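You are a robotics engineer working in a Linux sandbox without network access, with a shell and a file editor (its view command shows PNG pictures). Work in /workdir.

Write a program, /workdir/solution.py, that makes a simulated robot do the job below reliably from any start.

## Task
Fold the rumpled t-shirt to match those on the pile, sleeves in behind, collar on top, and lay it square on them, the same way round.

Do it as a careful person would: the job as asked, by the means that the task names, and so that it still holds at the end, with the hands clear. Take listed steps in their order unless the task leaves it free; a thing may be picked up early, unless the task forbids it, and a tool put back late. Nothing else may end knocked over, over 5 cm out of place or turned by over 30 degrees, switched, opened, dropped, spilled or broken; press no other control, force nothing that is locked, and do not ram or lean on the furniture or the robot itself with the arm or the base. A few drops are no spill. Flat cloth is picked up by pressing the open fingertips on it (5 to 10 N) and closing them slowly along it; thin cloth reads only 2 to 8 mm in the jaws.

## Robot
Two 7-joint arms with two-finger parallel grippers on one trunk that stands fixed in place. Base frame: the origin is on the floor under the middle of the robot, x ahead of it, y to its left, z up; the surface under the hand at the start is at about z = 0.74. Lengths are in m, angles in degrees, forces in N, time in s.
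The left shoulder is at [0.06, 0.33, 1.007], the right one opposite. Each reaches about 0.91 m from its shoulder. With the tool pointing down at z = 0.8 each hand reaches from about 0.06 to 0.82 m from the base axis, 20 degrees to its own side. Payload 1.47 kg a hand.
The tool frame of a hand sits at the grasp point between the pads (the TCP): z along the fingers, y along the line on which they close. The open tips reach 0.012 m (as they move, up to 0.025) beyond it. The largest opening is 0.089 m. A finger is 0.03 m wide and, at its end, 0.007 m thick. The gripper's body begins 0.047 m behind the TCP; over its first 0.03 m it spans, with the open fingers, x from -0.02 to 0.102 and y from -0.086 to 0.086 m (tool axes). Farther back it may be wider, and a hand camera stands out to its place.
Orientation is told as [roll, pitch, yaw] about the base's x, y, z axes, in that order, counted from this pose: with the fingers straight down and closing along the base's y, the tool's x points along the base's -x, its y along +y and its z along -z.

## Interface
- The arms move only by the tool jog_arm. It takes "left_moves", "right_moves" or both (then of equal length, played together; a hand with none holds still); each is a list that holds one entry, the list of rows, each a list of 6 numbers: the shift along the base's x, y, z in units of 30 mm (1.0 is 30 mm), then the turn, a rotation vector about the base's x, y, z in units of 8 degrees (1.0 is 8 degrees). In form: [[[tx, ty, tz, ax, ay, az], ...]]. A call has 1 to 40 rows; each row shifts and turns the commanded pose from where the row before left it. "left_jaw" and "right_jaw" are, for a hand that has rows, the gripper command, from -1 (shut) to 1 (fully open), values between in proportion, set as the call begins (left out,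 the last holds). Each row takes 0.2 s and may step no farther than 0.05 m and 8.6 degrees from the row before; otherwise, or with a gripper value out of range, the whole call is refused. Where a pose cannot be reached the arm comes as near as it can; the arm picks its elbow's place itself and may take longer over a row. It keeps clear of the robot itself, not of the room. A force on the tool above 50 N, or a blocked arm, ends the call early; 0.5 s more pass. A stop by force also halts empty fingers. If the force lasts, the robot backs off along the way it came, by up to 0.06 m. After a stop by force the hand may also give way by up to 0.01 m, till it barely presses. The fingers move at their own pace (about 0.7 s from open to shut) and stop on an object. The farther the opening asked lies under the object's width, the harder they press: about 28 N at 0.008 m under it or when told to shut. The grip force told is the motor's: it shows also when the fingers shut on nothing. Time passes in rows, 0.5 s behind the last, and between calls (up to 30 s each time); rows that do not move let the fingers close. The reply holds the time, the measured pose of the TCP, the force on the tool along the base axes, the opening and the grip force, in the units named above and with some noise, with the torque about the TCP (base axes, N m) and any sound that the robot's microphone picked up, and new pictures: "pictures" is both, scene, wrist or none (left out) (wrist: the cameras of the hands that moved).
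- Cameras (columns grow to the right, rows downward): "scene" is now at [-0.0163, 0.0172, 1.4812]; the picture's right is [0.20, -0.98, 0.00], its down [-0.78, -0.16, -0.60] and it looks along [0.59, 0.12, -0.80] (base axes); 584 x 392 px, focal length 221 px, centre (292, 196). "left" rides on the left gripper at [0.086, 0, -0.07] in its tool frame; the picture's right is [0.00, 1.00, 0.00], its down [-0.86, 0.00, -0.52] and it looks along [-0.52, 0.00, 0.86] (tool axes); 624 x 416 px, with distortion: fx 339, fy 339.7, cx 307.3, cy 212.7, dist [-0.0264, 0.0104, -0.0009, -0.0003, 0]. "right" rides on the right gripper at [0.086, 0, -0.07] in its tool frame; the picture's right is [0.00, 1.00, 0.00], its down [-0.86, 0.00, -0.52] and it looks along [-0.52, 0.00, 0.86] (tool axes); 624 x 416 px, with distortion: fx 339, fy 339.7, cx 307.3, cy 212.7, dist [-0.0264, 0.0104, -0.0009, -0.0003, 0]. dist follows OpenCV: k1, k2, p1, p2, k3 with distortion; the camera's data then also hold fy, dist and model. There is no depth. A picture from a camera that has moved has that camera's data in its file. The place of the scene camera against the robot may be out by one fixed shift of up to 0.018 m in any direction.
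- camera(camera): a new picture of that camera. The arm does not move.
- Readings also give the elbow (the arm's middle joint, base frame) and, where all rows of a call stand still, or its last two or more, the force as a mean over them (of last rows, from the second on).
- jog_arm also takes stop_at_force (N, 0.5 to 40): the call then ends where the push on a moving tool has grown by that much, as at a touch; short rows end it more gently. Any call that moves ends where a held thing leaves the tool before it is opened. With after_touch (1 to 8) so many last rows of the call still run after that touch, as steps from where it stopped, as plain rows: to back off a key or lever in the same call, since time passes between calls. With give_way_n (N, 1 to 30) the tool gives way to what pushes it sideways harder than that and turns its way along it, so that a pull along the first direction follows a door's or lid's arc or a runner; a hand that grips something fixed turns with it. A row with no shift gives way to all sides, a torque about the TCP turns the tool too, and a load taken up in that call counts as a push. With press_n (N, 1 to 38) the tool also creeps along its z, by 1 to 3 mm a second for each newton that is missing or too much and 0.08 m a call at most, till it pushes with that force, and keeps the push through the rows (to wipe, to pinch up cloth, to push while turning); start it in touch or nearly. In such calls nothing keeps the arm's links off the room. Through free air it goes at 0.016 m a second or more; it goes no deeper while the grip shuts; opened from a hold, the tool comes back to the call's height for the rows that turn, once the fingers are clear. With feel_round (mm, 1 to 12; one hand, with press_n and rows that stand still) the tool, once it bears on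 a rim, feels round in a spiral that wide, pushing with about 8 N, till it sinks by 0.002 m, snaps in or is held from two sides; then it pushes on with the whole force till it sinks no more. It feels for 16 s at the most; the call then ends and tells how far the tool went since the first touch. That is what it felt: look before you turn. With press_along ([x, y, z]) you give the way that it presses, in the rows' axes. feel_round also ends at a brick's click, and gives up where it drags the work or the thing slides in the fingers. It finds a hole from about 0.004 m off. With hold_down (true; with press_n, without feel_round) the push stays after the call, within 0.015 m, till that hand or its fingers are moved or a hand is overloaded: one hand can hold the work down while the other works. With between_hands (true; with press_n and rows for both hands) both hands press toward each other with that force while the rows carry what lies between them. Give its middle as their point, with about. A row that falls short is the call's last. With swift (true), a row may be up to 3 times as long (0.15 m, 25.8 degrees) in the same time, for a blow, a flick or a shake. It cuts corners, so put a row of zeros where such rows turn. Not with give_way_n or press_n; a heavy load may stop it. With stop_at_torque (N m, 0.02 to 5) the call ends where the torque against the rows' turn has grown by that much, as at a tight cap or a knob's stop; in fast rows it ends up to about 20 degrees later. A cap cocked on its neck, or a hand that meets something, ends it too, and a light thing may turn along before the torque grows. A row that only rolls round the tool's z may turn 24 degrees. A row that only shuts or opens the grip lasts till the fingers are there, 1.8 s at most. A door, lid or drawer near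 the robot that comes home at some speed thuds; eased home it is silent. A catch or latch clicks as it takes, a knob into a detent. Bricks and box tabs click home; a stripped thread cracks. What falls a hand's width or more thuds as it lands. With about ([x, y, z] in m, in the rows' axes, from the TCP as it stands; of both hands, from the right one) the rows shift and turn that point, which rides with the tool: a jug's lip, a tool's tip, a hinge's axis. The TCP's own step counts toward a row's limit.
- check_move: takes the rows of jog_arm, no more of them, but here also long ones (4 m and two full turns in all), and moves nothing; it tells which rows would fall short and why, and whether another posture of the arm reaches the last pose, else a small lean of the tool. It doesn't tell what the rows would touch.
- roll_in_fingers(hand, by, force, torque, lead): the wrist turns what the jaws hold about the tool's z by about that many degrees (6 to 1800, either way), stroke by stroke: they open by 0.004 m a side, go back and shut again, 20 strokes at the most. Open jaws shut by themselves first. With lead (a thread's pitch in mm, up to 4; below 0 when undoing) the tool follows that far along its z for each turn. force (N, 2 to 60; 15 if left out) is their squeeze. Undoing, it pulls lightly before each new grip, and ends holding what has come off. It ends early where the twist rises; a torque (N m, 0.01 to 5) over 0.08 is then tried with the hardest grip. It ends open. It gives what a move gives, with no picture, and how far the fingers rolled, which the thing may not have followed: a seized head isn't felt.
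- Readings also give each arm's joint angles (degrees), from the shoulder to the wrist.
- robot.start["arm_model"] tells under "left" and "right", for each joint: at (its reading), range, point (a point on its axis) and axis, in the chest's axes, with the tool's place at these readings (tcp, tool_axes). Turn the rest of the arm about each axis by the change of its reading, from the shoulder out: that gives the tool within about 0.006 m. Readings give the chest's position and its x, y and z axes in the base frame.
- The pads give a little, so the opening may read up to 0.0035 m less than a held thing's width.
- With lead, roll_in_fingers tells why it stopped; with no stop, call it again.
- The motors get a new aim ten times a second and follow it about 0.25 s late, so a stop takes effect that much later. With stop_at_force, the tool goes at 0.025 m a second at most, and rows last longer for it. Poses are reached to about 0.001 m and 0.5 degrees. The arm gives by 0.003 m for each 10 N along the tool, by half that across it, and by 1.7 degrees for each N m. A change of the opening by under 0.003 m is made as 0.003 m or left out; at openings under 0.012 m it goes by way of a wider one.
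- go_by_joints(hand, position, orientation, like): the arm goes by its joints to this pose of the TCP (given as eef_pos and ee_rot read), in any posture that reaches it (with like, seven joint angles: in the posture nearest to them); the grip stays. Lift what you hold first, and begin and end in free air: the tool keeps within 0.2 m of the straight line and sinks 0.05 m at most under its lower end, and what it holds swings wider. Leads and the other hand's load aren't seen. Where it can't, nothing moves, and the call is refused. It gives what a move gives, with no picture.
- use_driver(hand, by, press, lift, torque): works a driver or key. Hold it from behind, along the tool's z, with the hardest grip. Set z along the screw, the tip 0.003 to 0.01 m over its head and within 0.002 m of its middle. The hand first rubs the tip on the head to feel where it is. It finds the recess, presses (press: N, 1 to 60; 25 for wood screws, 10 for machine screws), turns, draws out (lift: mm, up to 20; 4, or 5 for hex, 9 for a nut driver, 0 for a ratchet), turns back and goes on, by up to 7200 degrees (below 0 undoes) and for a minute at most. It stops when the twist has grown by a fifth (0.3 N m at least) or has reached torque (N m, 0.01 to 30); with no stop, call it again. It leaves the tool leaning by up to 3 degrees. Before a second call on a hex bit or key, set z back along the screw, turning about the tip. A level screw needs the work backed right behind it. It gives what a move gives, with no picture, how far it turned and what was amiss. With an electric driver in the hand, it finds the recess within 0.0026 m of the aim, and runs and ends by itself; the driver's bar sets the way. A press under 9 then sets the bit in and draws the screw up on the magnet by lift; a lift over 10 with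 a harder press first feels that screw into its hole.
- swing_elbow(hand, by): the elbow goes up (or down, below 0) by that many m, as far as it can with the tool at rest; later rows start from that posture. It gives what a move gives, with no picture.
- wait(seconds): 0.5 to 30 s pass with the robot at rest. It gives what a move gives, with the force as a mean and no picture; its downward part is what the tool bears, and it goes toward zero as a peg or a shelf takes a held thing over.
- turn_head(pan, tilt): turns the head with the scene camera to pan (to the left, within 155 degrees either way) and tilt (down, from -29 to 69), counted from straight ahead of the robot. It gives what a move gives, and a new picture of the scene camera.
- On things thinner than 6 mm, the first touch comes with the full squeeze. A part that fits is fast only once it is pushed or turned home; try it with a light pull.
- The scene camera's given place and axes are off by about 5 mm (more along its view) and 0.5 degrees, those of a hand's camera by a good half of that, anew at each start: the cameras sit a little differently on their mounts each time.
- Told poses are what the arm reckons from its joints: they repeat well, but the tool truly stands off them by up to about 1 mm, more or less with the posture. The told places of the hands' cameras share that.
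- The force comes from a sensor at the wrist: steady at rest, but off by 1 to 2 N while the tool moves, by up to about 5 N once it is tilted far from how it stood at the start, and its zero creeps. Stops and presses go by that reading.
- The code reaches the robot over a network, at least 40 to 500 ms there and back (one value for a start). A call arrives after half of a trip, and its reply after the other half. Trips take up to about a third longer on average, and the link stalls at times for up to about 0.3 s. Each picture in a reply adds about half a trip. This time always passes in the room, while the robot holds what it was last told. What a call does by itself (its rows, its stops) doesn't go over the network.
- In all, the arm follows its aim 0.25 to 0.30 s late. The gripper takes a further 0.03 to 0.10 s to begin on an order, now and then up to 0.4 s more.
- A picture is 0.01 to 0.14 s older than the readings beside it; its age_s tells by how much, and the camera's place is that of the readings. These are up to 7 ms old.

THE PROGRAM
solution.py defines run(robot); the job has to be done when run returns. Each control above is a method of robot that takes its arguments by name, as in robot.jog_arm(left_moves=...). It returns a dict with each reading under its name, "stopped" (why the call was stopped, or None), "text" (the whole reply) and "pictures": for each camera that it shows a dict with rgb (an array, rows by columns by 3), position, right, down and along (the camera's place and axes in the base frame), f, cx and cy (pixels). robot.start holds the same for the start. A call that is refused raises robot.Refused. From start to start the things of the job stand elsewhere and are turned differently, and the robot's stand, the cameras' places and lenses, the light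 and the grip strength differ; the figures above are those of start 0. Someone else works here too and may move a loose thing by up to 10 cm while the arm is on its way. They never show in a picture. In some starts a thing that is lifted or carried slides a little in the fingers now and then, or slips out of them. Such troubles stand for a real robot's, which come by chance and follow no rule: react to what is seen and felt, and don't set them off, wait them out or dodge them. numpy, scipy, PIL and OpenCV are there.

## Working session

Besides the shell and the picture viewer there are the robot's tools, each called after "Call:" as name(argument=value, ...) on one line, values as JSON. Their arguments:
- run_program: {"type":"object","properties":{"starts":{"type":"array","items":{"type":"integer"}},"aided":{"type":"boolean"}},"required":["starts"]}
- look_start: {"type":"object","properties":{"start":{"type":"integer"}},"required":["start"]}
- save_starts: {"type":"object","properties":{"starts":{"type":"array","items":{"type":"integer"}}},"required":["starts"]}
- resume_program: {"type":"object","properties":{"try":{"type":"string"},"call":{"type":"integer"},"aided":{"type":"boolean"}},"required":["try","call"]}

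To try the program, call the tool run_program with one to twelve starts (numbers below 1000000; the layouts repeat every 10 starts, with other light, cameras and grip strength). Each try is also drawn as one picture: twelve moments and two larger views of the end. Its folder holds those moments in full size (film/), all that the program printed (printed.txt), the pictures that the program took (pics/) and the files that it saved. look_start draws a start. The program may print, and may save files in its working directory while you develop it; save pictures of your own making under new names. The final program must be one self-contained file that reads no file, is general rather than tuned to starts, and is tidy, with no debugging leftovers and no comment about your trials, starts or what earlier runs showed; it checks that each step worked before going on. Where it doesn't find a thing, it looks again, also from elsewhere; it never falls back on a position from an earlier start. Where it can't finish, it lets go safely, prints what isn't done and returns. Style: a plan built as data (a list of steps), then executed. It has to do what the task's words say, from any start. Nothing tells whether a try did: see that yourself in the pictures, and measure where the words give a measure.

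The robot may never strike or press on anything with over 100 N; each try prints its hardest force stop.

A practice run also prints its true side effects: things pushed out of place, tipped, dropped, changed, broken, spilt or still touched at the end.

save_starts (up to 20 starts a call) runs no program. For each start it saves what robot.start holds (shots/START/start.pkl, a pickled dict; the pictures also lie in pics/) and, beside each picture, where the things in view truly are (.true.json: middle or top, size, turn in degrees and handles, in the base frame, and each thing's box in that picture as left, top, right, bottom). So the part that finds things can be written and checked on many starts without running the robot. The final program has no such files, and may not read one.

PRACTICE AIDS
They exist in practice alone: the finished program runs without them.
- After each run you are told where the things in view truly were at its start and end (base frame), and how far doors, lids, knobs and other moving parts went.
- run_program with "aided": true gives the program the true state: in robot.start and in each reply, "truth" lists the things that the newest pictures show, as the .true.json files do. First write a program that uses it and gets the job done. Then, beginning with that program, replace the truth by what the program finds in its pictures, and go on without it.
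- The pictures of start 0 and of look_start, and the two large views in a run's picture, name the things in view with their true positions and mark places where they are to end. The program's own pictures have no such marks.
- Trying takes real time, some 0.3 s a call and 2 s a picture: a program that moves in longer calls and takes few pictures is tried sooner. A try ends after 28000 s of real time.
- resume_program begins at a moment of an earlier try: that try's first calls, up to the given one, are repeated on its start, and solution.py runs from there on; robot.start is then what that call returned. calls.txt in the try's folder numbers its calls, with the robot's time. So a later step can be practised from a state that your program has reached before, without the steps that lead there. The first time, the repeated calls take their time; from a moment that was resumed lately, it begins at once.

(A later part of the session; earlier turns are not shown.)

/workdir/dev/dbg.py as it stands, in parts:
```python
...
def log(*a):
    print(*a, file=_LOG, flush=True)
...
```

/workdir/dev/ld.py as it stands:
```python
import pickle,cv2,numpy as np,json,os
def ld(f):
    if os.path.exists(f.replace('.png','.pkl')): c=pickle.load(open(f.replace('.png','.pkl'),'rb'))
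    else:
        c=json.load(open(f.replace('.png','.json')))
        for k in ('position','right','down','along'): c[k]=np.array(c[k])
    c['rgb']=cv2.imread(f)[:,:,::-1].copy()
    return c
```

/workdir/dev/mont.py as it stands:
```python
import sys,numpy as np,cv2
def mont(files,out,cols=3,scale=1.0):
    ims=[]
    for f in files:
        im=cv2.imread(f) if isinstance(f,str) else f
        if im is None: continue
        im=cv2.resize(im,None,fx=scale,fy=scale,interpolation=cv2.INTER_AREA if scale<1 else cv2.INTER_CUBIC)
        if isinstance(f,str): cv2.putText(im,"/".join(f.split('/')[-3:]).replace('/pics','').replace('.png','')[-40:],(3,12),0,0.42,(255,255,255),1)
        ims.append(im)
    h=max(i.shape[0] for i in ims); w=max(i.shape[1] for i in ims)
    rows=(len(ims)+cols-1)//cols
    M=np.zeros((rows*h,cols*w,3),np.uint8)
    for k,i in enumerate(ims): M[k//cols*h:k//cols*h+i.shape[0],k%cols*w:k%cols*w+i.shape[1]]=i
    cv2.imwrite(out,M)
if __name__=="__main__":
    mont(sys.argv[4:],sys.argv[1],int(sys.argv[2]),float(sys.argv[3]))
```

```bash
cd /workdir/dev; cat b3_fit.py b4_hands.py dbg.py dbg_tail.py; cat resume.py; cat ends.py
```

```text
# The flat shirt's half outline (across, up from the hem) and the names of its corners
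HALF = {"hem": (0.172, 0), "armpit": (0.172, 0.287), "cuff": (0.213, 0.275), "tip": (0.268, 0.372), "shoulder": (0.16, 0.432), "neck": (0.057, 0.484)}
SHAPE = np.array([(v, u) for u, v in HALF.values()] + [(0.473, 0)] + [(v, -u) for u, v in reversed(HALF.values())])


def spaced(polygon, step):
    closed = np.r_[polygon, polygon[:1]]
    along = np.r_[0, np.cumsum(np.linalg.norm(np.diff(closed, axis=0), axis=1))]
    at = np.arange(0, along[-1], step)
    return np.c_[np.interp(at, along, closed[:, 0]), np.interp(at, along, closed[:, 1])]


def turned(points, degrees):
    c, s = toward(degrees)
    return np.asarray(points) @ np.array([[c, s], [-s, c]])


def drawn(polygon):
    return cv2.fillPoly(np.zeros(MAP_SHAPE, np.uint8), [np.round(to_cell(polygon) * 8).astype(np.int32)], 1, shift=3) > 0


class Fit:
    """The flat shirt's outline, laid and gently bent onto a mask. Its own x runs from hem to neck."""

    KNOTS = np.array([(v, u) for v in np.linspace(0, 0.48, 5) for u in np.linspace(-0.26, 0.26, 5)])

    def __init__(self, mask, angle, left=1, right=-1):
        self.shape = np.clip(SHAPE, [0, right], [1, left])
        model, edge = spaced(self.shape, 0.012), spaced(outline(mask), 0.012)
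        self.angle, self.origin = angle, edge.mean(0) - turned(model.mean(0), angle)
        self.bend = np.zeros((len(self.KNOTS), 2))
        for stiffness in (1e3,) * 8 + (30, 30, 10, 10, 3, 3, 1, 1, 1, 1):
            gaps = np.linalg.norm(self.place(model)[:, None] - edge, axis=2)
            own, seen = np.r_[model, model[gaps.argmin(0)]], np.r_[edge[gaps.argmin(1)], edge]
            weights = np.where((own[:, 0] > 0.255) & (np.abs(own[:, 1]) > 0.135), 0.3, 1)
            here, there = (np.average(points, 0, weights) for points in (own, seen))
            a, b = (own - here) * weights[:, None], seen - there
            self.angle = heading([(a * b).sum(), (a[:, 0] * b[:, 1] - a[:, 1] * b[:, 0]).sum()])
            self.origin = there - turned(here, self.angle)
            basis = self.basis(own)
            self.bend = np.linalg.solve(basis.T @ basis + stiffness * np.eye(len(self.KNOTS)), basis.T @ (seen - self.rigid(own)))
        gaps = np.linalg.norm(self.place(model)[:, None] - edge, axis=2)
        self.miss = math.sqrt(np.mean(np.r_[gaps.min(0), gaps.min(1)] ** 2))
        self.warp = math.sqrt(np.mean((self.place(model) - self.rigid(model)) ** 2) * 2)
        flat = drawn(self.rigid(self.shape))
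        self.overlap = (flat & mask).sum() / (flat | mask).sum()
        self.edge = outline(mask)

    @classmethod
    def best(cls, mask):
        return min((cls(mask, angle) for angle in range(0, 360, 30)), key=lambda f: f.miss + 0.3 * f.warp)

    def basis(self, own):
        return np.exp(-np.sum((np.asarray(own)[..., None, :] - self.KNOTS) ** 2, -1) / (2 * 0.11 ** 2))

    def rigid(self, own):
        return self.origin + turned(own, self.angle)

    def own(self, xy):
        return turned(xy - self.origin, -self.angle)

    def place(self, own):
        return self.rigid(own) + self.basis(own) @ self.bend

    def corner(self, name, side):
        """Where the outline juts out at that corner of the shirt; side is +1 for the left as seen from the hem."""
        u, v = HALF[name]
        at = self.place([v, side * u])
        out = unit(at - self.place([v + (0.05 if name == "hem" else -0.02), side * (u - 0.05)]))
        near = self.edge[np.linalg.norm(self.edge - at, axis=1) < 0.05]
        return near[np.argmax(near @ out)] if len(near) else at

    def neck(self):
        """Where the middle of the neck lies, by the line of collar and shoulders."""
        own, across = self.own(self.edge), np.arange(-0.076, 0.077, RES)
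        line = np.interp(np.abs(across), [0, 0.03, 0.057, 0.16], [0.468, 0.47, 0.484, 0.432])

        def misfit(shift):
            gaps = np.array([own[np.abs(own[:, 1] - y) < RES, 0].max(initial=0) for y in across + shift]) - line
            return np.mean(np.abs(gaps - np.polyval(np.polyfit(across, gaps, 1), across))) + 0.02 * abs(shift)

        return self.rigid([0.473, min(np.arange(-0.03, 0.031, RES), key=misfit)])

    def tip(self, side):
        """The outermost point of a sleeve, in the shirt's own axes."""
        own = self.own(self.edge)
        return own[np.argmax(side * own[:, 1] + 0.3 * own[:, 0] - (own[:, 0] < 0.28))]


class Box:
    """The rectangle that a folded shirt fills. Its own x runs between its sides, about along the given heading."""

    def __init__(self, mask, angle):
        self.edge = outline(mask)
        angles = angle + np.arange(-30, 30.1, 0.5)
        span = lambda a: np.percentile(turned(self.edge, -a), [8, 92], axis=0)
        angle = min(angles, key=lambda a: np.ptp(span(a), axis=0).prod())
        x, y = (turned(self.edge, -angle) - span(angle).mean(0)).T
        sides = [(np.abs(x) <= 0.3 * np.ptp(x)) & (side * y >= 0) for side in (1, -1)]
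        left, right = (heading([1, np.polyfit(x[side], y[side], 1)[0]]) for side in sides)
        self.angle, self.flare = angle + (left + right) / 2, (left - right) / 2
        self.size, self.middle = np.ptp(span(self.angle), axis=0), turned(span(self.angle).mean(0), self.angle)
        self.jut = np.max(np.abs(self.own(self.edge)) - self.size / 2)

    def own(self, xy):
        return turned(xy - self.middle, -self.angle)

    def place(self, own):
        return self.middle + turned(own, self.angle)

    def region(self, margin):
        return drawn(self.place(np.array([[1, 1], [1, -1], [-1, -1], [-1, 1]]) * (self.size / 2 + margin)))
# ---------------------------------------------------------------- moving

def part(routes, first, last=None):
    return {h: r[first:last] for h, r in routes.items()}


class Hands:
    """Both arms: planned routes, pinches and releases."""

    def __init__(self, robot):
        self.robot = robot
        self.now = robot.start
        self.arm = {h: Arm(h, robot.start) for h in HANDS}
        self.wall = 0.54
        self.yaw = {h: 180 for h in HANDS}

    def call(self, name, **arguments):
        try:
            reply = getattr(self.robot, name)(**arguments)
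        except self.robot.Refused as refusal:
            raise Trouble(f"{name} was refused: {refusal}") from None
        self.now = {**self.now, **reply}
        return reply

    def pose(self, hand):
        turn = Rotation.from_euler("xyz", self.now[hand + "_ee_rot"], degrees=True)
        fingers = turn.apply([0, 0, -1.0])
        lean = unit(fingers[:2]) * math.degrees(math.acos(np.clip(-fingers[2], -1, 1)))
        yaw = (rotation(pose((0, 0), 0, 0, lean)).inv() * turn).as_rotvec(degrees=True)[2]
        place = self.now[hand + "_eef_pos"]
        return pose(place, place[2], self.yaw[hand] + wrapped(yaw - self.yaw[hand]), lean)

    def joints(self, hand):
        return np.radians(self.now[hand + "_joint angles"])

    def holds(self, hand, least=0.0002):
        return least < self.now[hand + "_opening"] < 0.02

    def prepare(self, choices, either_way=True):
        """Picks the first of the routes that runs clear, and brings the hands to its head; returns it turned to suit."""
        least, best = math.inf, None
        for routes in choices:
            risk, postures = plan(self.arm, routes, self.wall, {h: self.joints(h) for h in HANDS}, either_way)
            log("risk", round(risk, 2), {h: (int(t), np.degrees(q).round().tolist()) for h, (t, q) in postures.items()})
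            if risk < least:
                least, best = risk, (routes, postures)
            if risk < 1.5:
                break
        routes, postures = best
        if least > 2.5 * len(routes):
            raise NoWay("the arms have no clear way for that")
        routes = {h: [p + TURN * postures[h][0] for p in r] for h, r in routes.items()}
        for h, (_, q) in postures.items():
            self.go_by_joints(h, routes[h][0], q)
        return routes

    def go_by_joints(self, hand, p, like):
        for _ in range(2):
            if np.abs(self.joints(hand) - like).max() > 0.25 or np.linalg.norm(self.pose(hand)[:3] - p[:3]) > 0.01:
                self.call("go_by_joints", hand=hand, position=p[:3].tolist(), like=np.degrees(like).tolist(),
                          orientation=rotation(p).as_euler("xyz", degrees=True).tolist())
        self.yaw[hand] = p[3]

    def move(self, routes, jaws=None, speed=0.24, rest=0, pictures="none", **options):
        """Plays each hand's list of poses together, going on where a call falls short; speed is in m/s."""
        for _ in range(4):
            steps = subdivide({h: [self.pose(h), *r] for h, r in routes.items()}, speed * 0.2, 8.3 * np.clip(speed / 0.25, 1, 3))
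            played = part(steps, 0, 41 - rest)
            rows = {h: np.c_[np.diff(s[:, :3], axis=0) / 0.03, (rotation(s[1:]) * rotation(s[:-1]).inv()).as_rotvec(degrees=True) / 8]
                    for h, s in played.items()}
            reply = self.call("jog_arm", **{h + "_moves": [r.tolist() + [[0.0] * 6] * rest] for h, r in rows.items()},
                              **{h + "_jaw": jaw(w) for h, w in (jaws or {}).items()}, swift=speed > 0.25, pictures=pictures, **options)
            gaps = np.max([np.linalg.norm(s[:, :3] - self.pose(h)[:3], axis=1) for h, s in played.items()], 0)
            done = len(gaps) - 1 if gaps[-1] < 0.012 else gaps.argmin()
            self.yaw.update({h: s[done, 3] for h, s in played.items()})
            routes, speed = part(steps, done + 1), min(speed, 0.24)
            if reply["stopped"] or not all(len(r) for r in routes.values()):
                break
        return reply

    def reach(self, routes, jaws=None, **options):
        """A move that has to arrive."""
        reply = self.move(routes, jaws, **options)
        if reply["stopped"] or any(np.linalg.norm(self.pose(h)[:3] - r[-1][:3]) > 0.025 for h, r in routes.items()):
            raise Trouble(f"a move ended early ({reply['stopped'] or 'out of reach'})")
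        return reply

    def carry(self, routes, **options):
        """A move through which the hands have to keep their hold."""
        reply = self.reach(routes, **options)
        if not all(self.holds(h) for h in routes):
            raise Trouble("the cloth is not in the fingers")
        return reply

    def stay(self, hands, rows, jaws=None, **options):
        return self.call("jog_arm", **{h + "_moves": [[[0.0] * 6] * rows] for h in hands},
                         **{h + "_jaw": jaw(w) for h, w in (jaws or {}).items()}, **options)

    def press(self, hands, force=6, jaws=None, **options):
        return self.stay(hands, 3, jaws, press_n=force, press_along=DOWNWARD, **options)

    def pinch(self, hands):
        """Presses the open fingertips on the cloth and closes them along it; returns the hands that caught too little."""
        for _ in range(3):
            self.press(hands)
            if all(self.now[h + "_wrist_force"][2] > 2.5 for h in hands):
                break
        if self.press(hands, jaws={h: 0 for h in hands})["stopped"]:
            self.stay(hands, 4, {h: 0 for h in hands})
        return [h for h in hands if not self.holds(h, 0.0014)]


# ---- development only
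import time, pickle, os
_LOG = open("log.txt", "w")
def log(*a):
    print(*a, file=_LOG, flush=True)
_call = Hands.call
_N = [0]
def _logged(self, name, **k):
    t = time.time(); o = _call(self, name, **k); _N[0] += 1; l = self.now
    log(_N[0], name, "t", l["time"], "real %.1f" % (time.time() - t), "stop", o.get("stopped"),
        *[f"|{h[0]} {l[h+'_eef_pos']} {l[h+'_ee_rot']} F{l[h+'_wrist_force']} o{l[h+'_opening']} g{l[h+'_gripper_force']} E{l[h+'_elbow']} J{l[h+'_joint angles']}" for h in HANDS])
    extra = [x for x in o["text"].split("\n") if ":" not in x[:28] and not x.startswith(("stopped", "left joints allow", "right joints allow"))]
    if extra: log("   text", extra)
    for t in o.get("truth", []) or []:
        if "own_corners" in t: log("   truth", {a: t[a] for a in t if a not in ("name", "box")})
        elif 'folded' in t['name'] and o.get('pictures'): log('   piletruth', {a: t[a] for a in t if a not in ('name', 'box')})
    for c, p in (o.get("pictures") or {}).items():
        cv2.imwrite(f"c{_N[0]:03d}_{c}.png", p["rgb"][:, :, ::-1])
        pickle.dump({a: b for a, b in p.items() if a != "rgb"}, open(f"c{_N[0]:03d}_{c}.pkl", "wb"))
    if _N[0] > 520: raise KeyboardInterrupt('enough')
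    return o
Hands.call = _logged
def fitlog(f):
    log("fit", f.origin.round(3), round(f.angle, 1), "miss %.4f warp %.4f overlap %.3f" % (f.miss, f.warp, f.overlap))


def boxlog(name, job, b):
    mark = b.own(GRID[job.print].mean(0)).round(3) if job.print.any() else None
    log(name, b.middle.round(3), b.size.round(3), "angle %.1f flare %.1f jut %.3f" % (b.angle, b.flare, b.jut), "print %.4f" % area(job.print), mark,
        "creases %.0f" % (job.creases(~grown(job.print, 0.012)) * 1e4))




_run = run
def run(robot):
    try:
        _run(robot)
    except BaseException:
        import traceback
        log("ERR", traceback.format_exc())


# ---- resume harness
ARM0 = {'arm_model': {'left': {'at': [51.68, -31.92, -17.38, 121.56, -9.06, 89.19, -143.02], 'range': [[-175.0, 175.0], [-116.0, 118.0], [-175.0, 175.0], [-3.0, 181.0], [-175.0, 175.0], [-95.0, 178.0], [-175.0, 175.0]], 'point': [[0.06, 0.33, 0.0], [0.06, 0.33, 0.0], [-0.0361, 0.4515, 0.2487], [0.0026, 0.4279, 0.2752], [0.2846, 0.2313, 0.3468], [0.2846, 0.2313, 0.3468], [0.3453, 0.1856, 0.2498]], 'axis': [[0.0, 0.0, -1.0], [0.7845, 0.6201, 0.0], [0.3279, -0.4148, -0.8488], [0.5914, 0.7907, -0.158], [-0.7993, 0.6007, 0.0142], [0.6008, 0.7994, -0.0005], [0.0003, 0.0004, 1.0]], 'slides': [False, False, False, False, False, False, False], 'tcp': [0.3453, 0.1855, 0.1], 'tool_axes': [[-1.0, -0.0009, 0.0003], [-0.0009, 1.0, -0.0004], [-0.0003, -0.0004, -1.0]]}, 'right': {'at': [24.33, 0.55, 4.17, 104.36, -0.06, 75.12, -151.56], 'range': [[-175.0, 175.0], [-116.0, 118.0], [-175.0, 175.0], [-3.0, 181.0], [-175.0, 175.0], [-95.0, 178.0], [-175.0, 175.0]], 'point': [[0.06, -0.33, 0.0], [0.06, -0.33, 0.0], [0.0626, -0.3288, 0.293], [0.1087, -0.3038, 0.2925], [0.4171, -0.1363, 0.2793], [0.4171, -0.1363, 0.2793], [0.4838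, -0.1001, 0.1823]], 'axis': [[0.0, 0.0, 1.0], [-0.412, 0.9112, 0.0], [0.0087, 0.0039, 1.0], [-0.4772, 0.8788, 0.0007], [0.8491, 0.4613, -0.2572], [-0.4775, 0.8786, -0.0004], [-0.0002, -0.0005, -1.0]], 'slides': [False, False, False, False, False, False, False], 'tcp': [0.4838, -0.1002, 0.0325], 'tool_axes': [[-1.0, -0.0013, 0.0002], [-0.0013, 1.0, -0.0005], [-0.0002, -0.0005, -1.0]]}}, 'chest position': [-0.0001, -0.0001, 1.0071]}
LAY = {0:(0.35,0.69,(0.555,0.507),-0.33),4:(0.35,0.69,(0.555,0.507),-0.33),1:(0.40,0.79,(0.604,0.607),-0.23),2:(0.25,0.69,(0.454,0.507),-0.33),3:(0.25,0.59,(0.454,0.407),-0.43),5:(0.30,0.54,(0.504,0.357),-0.48),6:(0.35,0.79,(0.555,0.607),-0.23),7:(0.30,0.79,(0.504,0.607),-0.23),8:(0.30,0.79,(0.504,0.607),-0.23),9:(0.20,0.54,(0.404,0.357),-0.48)}
def resumed(robot, L):
    class P:
        start = {**ARM0, **robot.start}
        def __getattr__(s, k): return getattr(robot, k)
    J = Job(P()); f, w, p, r = LAY[L]
    rect = np.array([[-.114, -.104], [.114, -.104], [.114, .104], [-.114, .104]])
    class B: front = f; wall = w; left = p[1] - 0.11; right = r; pile_at = np.array(p); middle = (left + r) / 2; pile_mask = drawn(rect * 1.25 + p + [0.01, 0.03])
    J.bench = b = B; J.hands.wall, J.near, J.middle = w, max(f + 0.02, 0.33), b.middle
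    J.width = 0.216; J.centre = float(np.clip(0, b.right + 0.3, b.left - 0.3))
    J.pile = Box(drawn(rect + p + [0, 0.003]), 0)
    return J
def run(robot):
    try:
        log("variant", V)
        experiment(robot)
    except Exception:
        import traceback
        log("ERR", traceback.format_exc())
"""true end state: the shirt's corners against the pile's top shirt, and the shear in the pile"""
import sys,ast,numpy as np
from core import turned
for d in sys.argv[1:]:
    T=P=None; P=[]; ok=False
    for l in open(d+'/log.txt',errors='replace'):
        if l[:1].isdigit(): cur=[]
        elif l.startswith('   truth'): T=ast.literal_eval(l[9:])
        elif l.startswith('   piletruth'): cur.append(ast.literal_eval(l[13:])); P=cur
        elif l.startswith('END None'): ok=True
    if not ok: continue
    P=sorted(P,key=lambda p:-p['centre'][2]); c=np.array(P[0]['centre'][:2]); a=P[0]['yaw']+90
    k=turned(np.array(T['corners'])[:,:2]-c,-a)*1000; nk=turned(np.array(T['neck'][:2])-c,-a)*1000
    sh=(c-P[-1]['centre'][:2])*1000
    print(d[-11:-8],d[-2:],'shear %3d %3d'%tuple(sh),'| near %4d %4d far %4d %4d left %4d %4d right %4d %4d | neck %3d %3d top %d'%(k[0,0]+122,k[1,0]+122,k[3,0]-122,k[2,0]-122,k[0,1]-107,k[3,1]-107,k[1,1]+107,k[2,1]+107,nk[0]-122,nk[1],(T['top_z']-0.781)*1000))
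```

```bash
cd /workdir/dev; python3 ends.py ../runs/039_start* ../runs/044_start*; cat drag.py; cat stk.py; cat story.py; ls ../runs/044_start76 | head -30
```

```text
039 60 shear -11   2 | near   13    9 far  -28  -17 left  -17    1 right    5   -5 | neck  -4 -12 top 36
039 61 shear -10   4 | near    1   11 far  -12  -10 left  -16  -10 right    3   -4 | neck -34   1 top 33
039 62 shear  -8   3 | near    8   13 far   -7    1 left  -16   -1 right   -3    0 | neck -26   0 top 34
039 63 shear -12   2 | near   13   19 far   -5  -15 left  -20  -19 right   15   -7 | neck -24  -7 top 34
039 64 shear  -7   4 | near   20   12 far    4    0 left    1  -30 right    5    6 | neck -26 -21 top 33
039 65 shear  -7   7 | near   15    8 far    4   -6 left  -11  -16 right   -1  -10 | neck -28  -9 top 33
039 66 shear  -7   2 | near   15   13 far    0    0 left  -15    0 right    7    4 | neck -31   6 top 36
039 67 shear  -9   9 | near    8   11 far   -2   -4 left  -11   -8 right  -13   -5 | neck -30  -7 top 32
039 68 shear -10   3 | near   25   20 far    8    0 left  -13  -16 right    4   -4 | neck -21 -12 top 37
039 69 shear -10   1 | near    5   19 far   -8    6 left   -9    4 right   10   15 | neck -31  -6 top 34
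044 70 shear  -8   3 | near    6    6 far  -10  -13 left  -13   -8 right    3   -5 | neck -22  -4 top 31
044 71 shear  -6   6 | near    2   10 far  -14   -7 left  -21   -3 right   -4    2 | neck -27   3 top 32
044 72 shear -10   2 | near    0   10 far  -13    1 left   -9    0 right    1   10 | neck -34   4 top 30
044 73 shear -21   4 | near   27  257 far -214   25 left -211  -18 right   -4  185 | neck  -5   0 top 31
044 74 shear  -9   2 | near    6   15 far   -7   -6 left   -6  -13 right   11   13 | neck -14  -7 top 35
044 75 shear -12   3 | near   20   21 far   21   17 left  -16  -23 right   11    5 | neck -19 -11 top 29
044 76 shear -25  12 | near   25  250 far -199   33 left -213  -10 right  -35  165 | neck   0 -23 top 28
044 77 shear  -6   4 | near    0   27 far   -5    8 left  -11   -1 right   -5   13 | neck -25   9 top 32
044 78 shear -10   1 | near   12    6 far   -8  -13 left   -2   -3 right   15   18 | neck -19   5 top 31
044 79 shear -12   2 | near  -14    2 far   -7   -1 left  -18   -2 right    8    0 | neck -53  11 top 29
import sys,ast,re,numpy as np
from core import turned
num=lambda l:[float(x) for x in re.findall(r'-?\d+\.\d*',l)]
R=[]
for d in sys.argv[1:]:
    P=[]; ok=False; step=''; pk=pl=None; after=None; grip=None
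    for l in open(d+'/log.txt',errors='replace'):
        if l[:1].isdigit():
            cur=[]
            if step.startswith('draw'):
                p=re.findall(r'\|[lr] (\[[^\]]*\]) \[[^\]]*\] F(\[[^\]]*\]) o(\S+)',l)
                if all(float(x[2])<0.02 for x in p) and eval(p[0][0])[2]<0.85: grip=p
        elif l.startswith('   piletruth'): cur.append(ast.literal_eval(l[13:])); P=cur
        elif l.startswith('END None'): ok=True
        elif l.startswith('STEP'):
            step=l[5:]
            if step.startswith('draw'): pk,pl=lastpk,lastpl
        elif l.startswith('packet'): lastpk=num(l)
        elif l.startswith('pile '):
            lastpl=num(l)
            if step.startswith('draw'): after=lastpl
    if not ok: continue
    P=sorted(P,key=lambda p:-p['centre'][2]); sh=(np.array(P[0]['centre'][:2])-P[-1]['centre'][:2])*1000
    off=turned(np.array(pl[:2])-pk[:2],-pk[4])*1000
    R.append((sh[0],'%s %s shear %3d %3d | pile-packet %4d %3d dang %5.1f | packet %d x %d flare %4.1f | after-before %3d %3d %5.1f | F %s %s o %s %s'%(d[-11:-8],d[-2:],*sh,*off,pl[4]-pk[4],pk[2]*1000,pk[3]*1000,pk[5],(after[0]-pl[0])*1000,(after[1]-pl[1])*1000,after[4]-pl[4],grip[0][1],grip[1][1],grip[0][2],grip[1][2])))
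for r in sorted(R): print(r[1])
import sys,re
from core import *
from ld import ld
from mont import mont
ims=[]
for d in sys.argv[1:]:
    n=0; ks={}
    for l in open(d+'/log.txt',errors='replace'):
        if l[:1].isdigit(): n=int(l.split()[0])
        elif l.startswith('STEP'): ks[l[5:].strip()]=n
        elif l.startswith('pile ') and 'draw it onto the pile' not in ks: c=[float(x) for x in re.findall(r'-?\d+\.\d*',l)][:2]
    for name in ('draw it onto the pile','pat it smooth','slide the pile back'):
        if name not in ks: continue
        k=ks[name]; cam=ld(d+'/c%03d_right.png'%k); gx=np.linspace(0.43,-0.15,435); gy=np.linspace(0.17,-0.17,255)
        P=np.dstack([c[0]+gx[:,None]+0*gy,c[1]+gy[None]+0*gx[:,None],np.full((435,255),0.775)])
        u,v=project(cam,P); im=cv2.remap(cam['rgb'][:,:,::-1].copy(),u,v,cv2.INTER_CUBIC)
        im=np.clip(im*(200/np.percentile(im[...,2],90)),0,255).astype(np.uint8)
        for x in (0.122,-0.122): cv2.line(im,(0,int((0.43-x)*750)),(25,int((0.43-x)*750)),(0,255,0),1)
        cv2.putText(im,d[-2:]+' '+name[:5],(3,14),0,0.5,(255,255,255),1); ims.append(im)
mont(ims,'/tmp/m.png',6)
"""compact story of a run"""
import sys,re,ast,numpy as np
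from metrics import tips
AB={'lay the shirt':'','spread the':'OPEN','draw out':'DRAW','lay it face':'LAY','stroke':'SWEEP','turn out':'TURN','fold the left':'L','fold the right':'R','fold the collar':'COL','slide the pile up':'FETCH','draw it onto':'STACK','slide the pile back':'BACK','take the shirt':'OFF','pat it':'PAT'}
for d in sys.argv[1:]:
    s=d.split('start')[-1]+':'; n=0; last=None; seen=set()
    for l in open(d+'/log.txt',errors='replace'):
        l=l.rstrip()
        if l[:1].isdigit():
            n=int(l.split()[0])
            m=re.search(r'stop stopped in row \d+ \((\w)\w+ hand\): (.{30})',l)
            if m and 'changed' not in l: s+=' !%s:%s'%m.groups()
        elif l.startswith('   truth'): last=ast.literal_eval(l[9:])
        elif l.startswith('STEP'): s+=' |'+next((v for k,v in AB.items() if l[5:].startswith(k)),l[5:])+'@%d'%n; seen=set()
        elif l.startswith('HOLD'): s+=' '+l[5:].replace('hold_','').replace('_out','').upper()
        elif l.startswith(('TROUBLE','MISSED','AFRESH','END','ERR')) or 'Error' in l: s+=' '+l[:48].replace('the ','')
        else:
            k=l.split(' ')[0]
            if k in seen: continue
            seen.add(k)
            if k=='flat':
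                v=[float(x) for x in re.findall(r'-?\d+\.?\d*',l)]; s+=' b%d c%d t%d/%d'%(v[0]*1000,v[1],-v[5]*1000,v[3]*1000)
            elif k=='fit': m=re.search(r'\] (\S+) miss.*overlap (\S+)',l); s+=' a%d o%s'%(float(m[1])%360,m[2][2:4])
            elif k=='hem': s+=' h%d'%(float(l[4:])*1000)
            elif k=='side': s+=' j%d d%d'%tuple(float(x)*1000 for x in re.findall(r'-?\d+\.\d*',l))
    print(s)
c004_left.pkl
c004_left.png
c004_right.pkl
c004_right.png
c006_left.pkl
c006_left.png
c009_left.pkl
c009_left.png
c009_right.pkl
c009_right.png
c024_left.pkl
c024_left.png
c024_right.pkl
c024_right.png
c039_left.pkl
c039_left.png
c039_right.pkl
c039_right.png
c053_left.pkl
c053_left.png
c053_right.pkl
c053_right.png
c065_left.pkl
c065_left.png
c065_right.pkl
c065_right.png
c078_left.pkl
c078_left.png
c078_right.pkl
c078_right.png
```

```bash
cd /workdir/dev; python3 stk.py ../runs/044_start73 ../runs/044_start75 ../runs/044_start76 ../runs/044_start70; python3 drag.py ../runs/044_start* ../runs/039_start*
```

```text
044 76 shear -25  12 | pile-packet -269  -1 dang   1.0 | packet 228 x 227 flare -1.6 | after-before  -8 -13  -6.7 | F [0.6, -1.1, 1.1] [0.8, 1.4, 1.7] o 0.002 0.0048
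044 73 shear -21   4 | pile-packet -268   0 dang  -1.7 | packet 224 x 212 flare  1.6 | after-before  -1  -6  -3.7 | F [1.4, 0.1, 2.1] [0.7, 0.1, 0.6] o 0.004 0.0052
039 63 shear -12   2 | pile-packet -264   1 dang   0.0 | packet 221 x 198 flare  0.5 | after-before  -4  -2  -3.0 | F [1.6, -1.8, 0.9] [0.6, 2.9, 1.4] o 0.0073 0.0081
044 75 shear -12   3 | pile-packet -248   1 dang   1.8 | packet 215 x 210 flare  0.3 | after-before   1  -6  -1.9 | F [1.0, -3.9, 1.3] [1.6, 3.7, 1.7] o 0.0036 0.004
044 79 shear -12   2 | pile-packet -275   2 dang  -1.1 | packet 227 x 208 flare  1.9 | after-before  -8  -1   1.2 | F [1.4, -4.2, 2.1] [0.2, 4.3, 1.2] o 0.0071 0.0064
039 60 shear -11   2 | pile-packet -264  -1 dang   1.2 | packet 233 x 215 flare  1.6 | after-before  -5  -4  -1.4 | F [0.9, -4.4, 1.9] [1.0, 4.8, 2.3] o 0.0067 0.0061
039 69 shear -10   1 | pile-packet -285   6 dang   0.6 | packet 234 x 210 flare -0.4 | after-before   0   1   2.1 | F [1.6, -4.0, 1.0] [0.3, 3.4, 1.4] o 0.0059 0.0063
039 61 shear -10   4 | pile-packet -252   0 dang   0.8 | packet 226 x 212 flare  1.1 | after-before  -8  -4   1.1 | F [1.1, -4.6, 0.7] [0.8, 4.6, 0.9] o 0.0067 0.0064
039 68 shear -10   3 | pile-packet -256  -2 dang   0.5 | packet 223 x 209 flare  1.2 | after-before   4  -4   0.0 | F [1.0, -0.5, 0.7] [1.0, 0.7, 1.4] o 0.0071 0.0064
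044 72 shear -10   2 | pile-packet -258   4 dang   2.4 | packet 230 x 208 flare  0.7 | after-before  -4  -1  -1.5 | F [0.7, -4.8, 1.5] [0.4, 5.6, 1.2] o 0.0077 0.0061
044 78 shear -10   1 | pile-packet -260   5 dang   0.5 | packet 234 x 202 flare -1.8 | after-before  -5   2   0.7 | F [1.2, -6.3, 1.4] [1.0, 5.6, 0.8] o 0.0075 0.0065
044 74 shear  -9   2 | pile-packet -256   1 dang   0.8 | packet 217 x 194 flare -2.8 | after-before  -2   3  -0.3 | F [1.0, -3.1, 0.8] [1.4, 2.7, 2.1] o 0.0084 0.0072
039 67 shear  -9   9 | pile-packet -266  -5 dang   2.4 | packet 230 x 224 flare -0.5 | after-before  -3  -9  -2.2 | F [0.8, -4.5, 1.1] [1.3, 4.8, 0.7] o 0.0056 0.0064
044 70 shear  -8   3 | pile-packet -250   2 dang   0.0 | packet 223 x 208 flare  1.3 | after-before  -8  -6  -0.9 | F [1.3, -3.8, 0.8] [1.0, 4.0, 2.2] o 0.0075 0.0075
039 62 shear  -8   3 | pile-packet -260   0 dang   4.0 | packet 230 x 212 flare  1.4 | after-before  -3  -4  -0.3 | F [2.0, -3.3, 3.0] [1.2, 3.7, 1.3] o 0.0077 0.0053
039 66 shear  -7   2 | pile-packet -260  -3 dang   3.7 | packet 233 x 210 flare  1.1 | after-before  -1  -4   1.2 | F [0.5, -4.2, 0.9] [0.1, 3.7, 0.5] o 0.0063 0.0069
039 64 shear  -7   4 | pile-packet -245   0 dang   0.4 | packet 216 x 219 flare -1.8 | after-before   3  -2  -2.7 | F [0.7, -0.9, 1.4] [1.2, 0.9, 2.1] o 0.0089 0.0076
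039 65 shear  -7   7 | pile-packet -255   0 dang  -0.1 | packet 232 x 233 flare  1.6 | after-before  -3  -6  -1.8 | F [0.6, -4.2, 1.0] [1.2, 4.6, 1.1] o 0.0076 0.0069
044 71 shear  -6   6 | pile-packet -266  -4 dang   3.9 | packet 226 x 210 flare  1.7 | after-before  -3  -4   0.4 | F [1.9, -5.5, 2.0] [1.0, 5.4, 1.7] o 0.0043 0.0067
044 77 shear  -6   4 | pile-packet -257   2 dang   2.9 | packet 226 x 217 flare -0.5 | after-before   1  -1   3.4 | F [1.9, -4.4, 0.9] [0.3, 4.6, 0.6] o 0.007 0.0058
```

View /tmp/m.png

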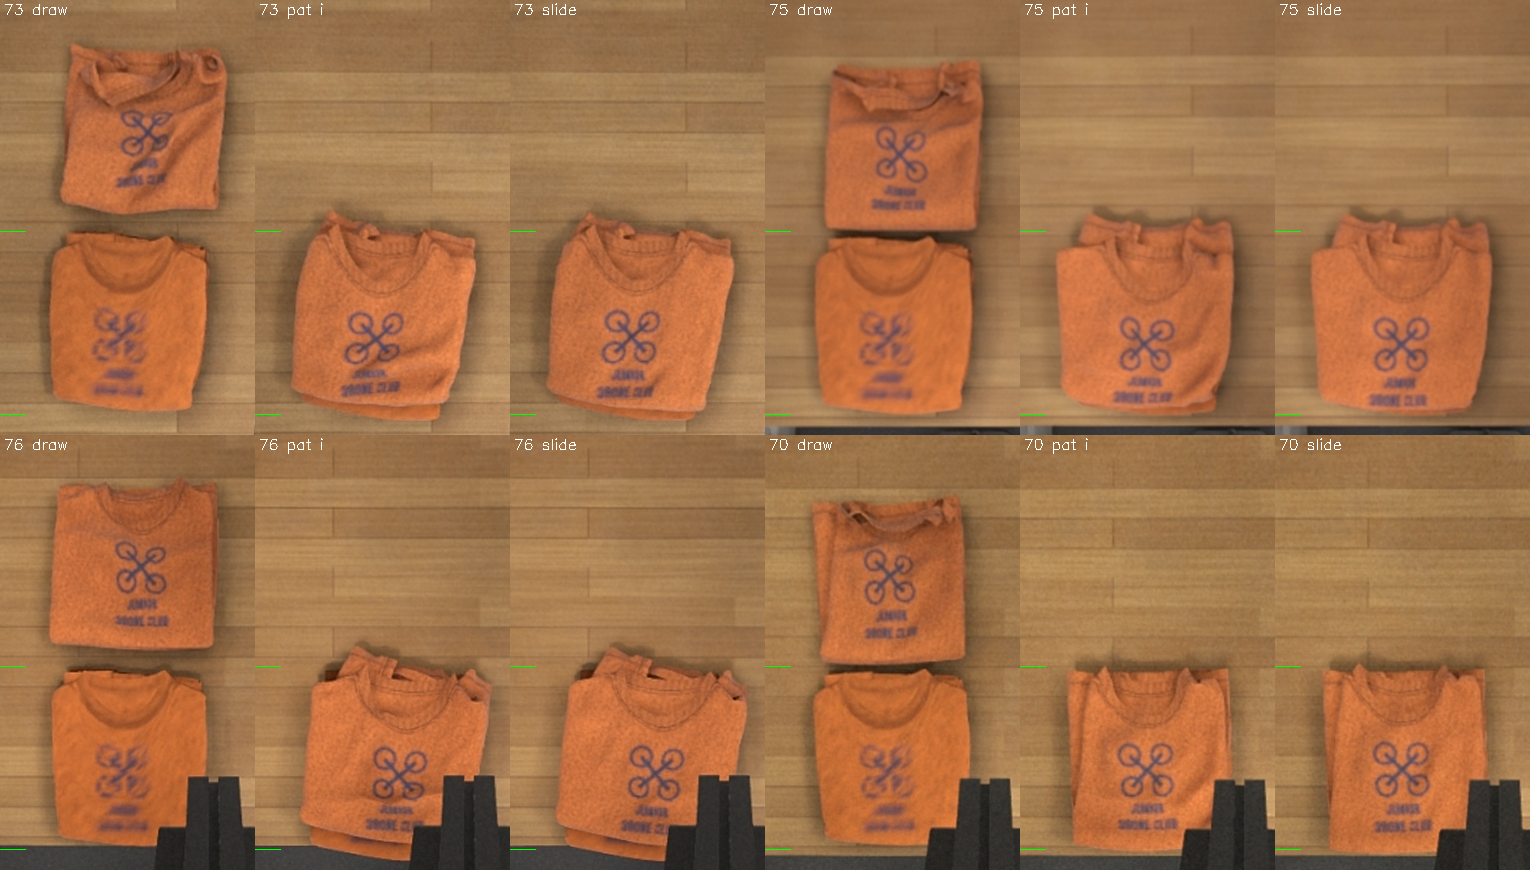

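```bash
cd /workdir/dev; cat > sg.py <<'E'
"""the calls of the draw"""
import sys,re
for d in sys.argv[1:]:
    on=False; print(d)
    for l in open(d+'/log.txt',errors='replace'):
        if l.startswith('STEP'): on='draw it' in l
        elif on and l[:1].isdigit() and 'jog' in l:
            p=re.findall(r'\|[lr] (\[[^\]]*\]) (\[[^\]]*\]) F(\[[^\]]*\]) o(\S+)',l)
            if eval(p[0][0])[2]<0.86: print(l.split()[0],*[' '.join(x).replace(', ',',') for x in p],sep=' | ')
E
python3 sg.py ../runs/044_start76 ../runs/044_start73 ../runs/044_start75 ../runs/044_start70; cat x_stack.py; cat exp.sh
```

```text
../runs/044_start76
107 | [0.6485,0.1563,0.829] [0.1,0.0,-132.1] [0.7,0.1,0.4] 0.0451 | [0.6434,-0.0064,0.8299] [-0.2,-0.2,129.6] [-0.6,0.2,0.2] 0.0449
108 | [0.6487,0.1571,0.7776] [0.1,0.0,-132.1] [0.5,0.2,1.0] 0.0451 | [0.6432,-0.0085,0.7767] [-0.4,0.0,130.1] [-0.5,0.6,0.7] 0.0449
109 | [0.649,0.1569,0.7742] [0.2,0.0,-132.1] [0.3,0.2,2.8] 0.0451 | [0.6436,-0.0077,0.7729] [-0.4,0.0,130.1] [-1.7,0.2,3.6] 0.0449
110 | [0.6505,0.1543,0.774] [0.1,0.1,-132.5] [1.1,-1.8,6.4] 0.0064 | [0.645,-0.0054,0.7733] [-0.9,0.0,130.3] [1.0,3.6,5.9] 0.0048
111 | [0.3761,0.1608,0.8185] [0.0,0.0,-131.0] [0.6,-1.1,1.1] 0.002 | [0.3741,-0.0075,0.8174] [0.7,0.3,130.6] [0.8,1.4,1.7] 0.0048
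../runs/044_start73
104 | [0.6026,0.0825,0.8309] [0.0,0.0,-113.6] [0.1,-0.1,-0.1] 0.0448 | [0.5958,-0.0714,0.8297] [0.3,0.0,106.5] [-0.3,0.1,0.2] 0.0448
105 | [0.602,0.0853,0.7768] [0.1,0.0,-113.6] [-0.1,-0.6,2.0] 0.0448 | [0.5957,-0.072,0.7781] [0.0,0.0,106.5] [-0.4,-0.4,0.4] 0.0448
106 | [0.6023,0.0846,0.7751] [0.2,0.0,-113.7] [-0.1,-0.6,3.6] 0.0448 | [0.5963,-0.0725,0.7722] [-0.1,-0.1,106.5] [-1.2,-0.1,3.6] 0.0448
107 | [0.6029,0.0848,0.7744] [0.2,-0.1,-113.6] [-0.3,0.3,6.0] 0.0072 | [0.5967,-0.0715,0.7731] [-0.6,-0.2,106.3] [-1.3,0.2,5.9] 0.0056
108 | [0.3355,0.1017,0.8208] [-0.3,0.1,-115.1] [1.4,0.1,2.1] 0.004 | [0.3244,-0.055,0.8202] [0.5,0.3,104.7] [0.7,0.1,0.6] 0.0052
../runs/044_start75
105 | [0.5999,0.0305,0.8302] [0.0,0.0,-132.7] [-0.1,0.2,0.1] 0.0452 | [0.6,-0.1277,0.8309] [0.0,0.1,129.4] [-0.3,-0.5,-0.5] 0.0452
106 | [0.5982,0.0335,0.7778] [0.0,0.0,-132.7] [0.1,-0.2,0.4] 0.0452 | [0.5989,-0.1267,0.7768] [-0.1,0.2,129.4] [-0.3,-1.1,0.6] 0.0452
107 | [0.5987,0.0329,0.7727] [0.1,0.0,-132.7] [-0.6,0.5,3.6] 0.0452 | [0.5994,-0.127,0.7739] [-0.2,0.2,129.4] [-1.2,-1.6,3.9] 0.0452
108 | [0.6,0.0314,0.7726] [0.2,0.0,-132.9] [-0.4,-1.1,6.6] 0.0036 | [0.6005,-0.1241,0.7743] [-0.7,0.1,129.7] [0.9,1.4,6.6] 0.0044
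109 | [0.3478,0.0386,0.8197] [0.2,-0.2,-131.0] [1.0,-3.9,1.3] 0.0036 | [0.3535,-0.1224,0.819] [0.3,0.0,130.5] [1.6,3.7,1.7] 0.004
../runs/044_start70
100 | [0.6424,0.086,0.8319] [0.2,-0.1,-128.6] [0.6,0.7,1.4] 0.0447 | [0.6468,-0.0768,0.8333] [-0.3,-0.2,133.4] [-0.1,-0.2,2.1] 0.0455
101 | [0.6406,0.085,0.7752] [0.2,-0.2,-128.7] [0.1,0.8,0.7] 0.0447 | [0.6462,-0.0794,0.7748] [0.1,0.1,133.4] [0.5,-0.6,2.2] 0.0455
102 | [0.6422,0.0841,0.7715] [0.5,-0.2,-128.7] [-0.2,0.6,4.2] 0.0452 | [0.6464,-0.0792,0.7733] [-0.1,0.1,133.4] [0.2,-0.9,4.2] 0.0455
103 | [0.6431,0.0817,0.773] [0.8,0.3,-129.0] [1.3,-2.1,6.3] 0.0081 | [0.6476,-0.0759,0.7746] [-0.4,-0.3,133.6] [2.2,2.5,5.9] 0.0075
104 | [0.3899,0.0785,0.8189] [-0.3,-0.3,-128.2] [1.3,-3.8,0.8] 0.0075 | [0.3951,-0.088,0.8194] [0.1,0.2,133.1] [1.0,4.0,2.2] 0.0075

PILE_TOP = TABLE + 0.041

def tip_at(arm, xy, z, yaw, least=0):
    p = arm.leaning(xy, z + 0.02, yaw, least)
    p[:3] = np.r_[xy, z] - rotation(p).apply([0, 0, -0.02])
    return p

def slide_pile(self, way, angles):
    side = np.sign(way[-1][1] - way[0][1])
    slope = (way[-1] - way[0])[0] / abs((way[-1] - way[0])[1])
    face = np.array([0.004 - 0.11 * slope, -side * V["face"][int(side > 0)]])
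    at = lambda xy, angle: pose(xy + turned(face, angle), TABLE + V["z"], 90 + angle + V["twist"][int(side > 0)], (0, 8))
    route = [at(way[0] - [0, side * 0.01], angles[0])] + [at(xy, angles[1]) for xy in way[1:]]
    log("slide", np.round(route, 3).tolist())
    self.hands.wall += 0.03
    routes = self.approach([{"left": route}], JAW_SPAN)
    self.hands.wall -= 0.03
    self.hands.reach(part(routes, 0, 1))
    self.hands.reach(part(routes, 1), speed=V["push"])
    self.let_go({"left": (0, -side * 0.012)}, JAW_SPAN)

def stack(self):
    box, pile = self.box, self.pile
    def route(h, ray):
        arm, out = self.arm[h], toward(box.angle + 139 * SIDE[h])
        corner = box.edge[np.argmax((box.edge - box.middle) @ out - 3 * np.abs((box.edge - box.middle) @ turned(out, 90)))]
        start = corner - out * V["tow"][1]
        grip = arm.pinch_pose(start, box.angle + ray * SIDE[h], V["tow"][0]) + UP * 0.006
        (x0, y), yaw = box.own(start), grip[3] + pile.angle - box.angle
        lay = [tip_at(arm, pile.place([x, y]), PILE_TOP + z, yaw) for x, z in V["lay"] + [(x0 + V["end"], 0.022)]]
        return [grip, tip_at(arm, start, TABLE + 0.06, grip[3]), *lay]
    routes = self.take(({h: route(h, ray) for h in HANDS} for ray in V["rays"]), V["tow"][0])
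    log("stack", {h: np.round(r, 3).tolist() for h, r in routes.items()})
    self.hands.carry(routes, speed=V["speed"])
    self.let_go({h: (-0.0, 0) for h in HANDS})

def pile_view(self, at):
    p = pose((max(at[0] - 0.1, 0.36), at[1] - 0.06), 1.12, 180, (30, 6))
    p = self.hands.prepare([{"left": [p, p + UP * 0.01]}])["left"][0]
    self.hands.reach({"left": [p]}, {"left": JAW_SPAN}, rest=2, pictures="wrist")

def experiment(robot):
    J = resumed(robot, V["L"])
    J.look()
    J.box = box = boxlog(Box(J.mask, 0))
    home = J.pile.middle.copy()
    station = box.place([-box.size[0] / 2 - 0.155, 0])
    station[0] = min(station[0], home[0])
    slide_pile(J, [home, np.array([station[0], station[1] + 0.24]), station], (0, box.angle))
    a, b = (View(v.camera, TABLE + 0.03) for v in J.views())
    J.pile = pile = boxlog(Box(blobs(a.cloth & b.cloth & (GRID[..., 0] < station[0] + 0.145), 0.02)[0], 0))
    stack(J)
    J.views()
    slide_pile(J, [pile.middle, home], (pile.angle, 0))
    pile_view(J, home)
V.update(L=1, z=0.017, twist=(0, 0), end=0.0, push=0.14, face=(0.125, 0.125), rays=(139, 160, 180), speed=0.16, lay=[(0.12, 0.05), (0.0, 0.055), (-0.06, 0.04)])
#!/bin/bash
# exp.sh FILE "dict(...)"
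cd /workdir/dev
cat b0_head.py b1_arm.py b2_see.py b3_fit.py > core.py
cat core.py b4_hands.py dbg.py b5_job.py resume.py $1 > ../solution.py
echo "V.update($2)" >> ../solution.py
python3 -m py_compile ../solution.py
```

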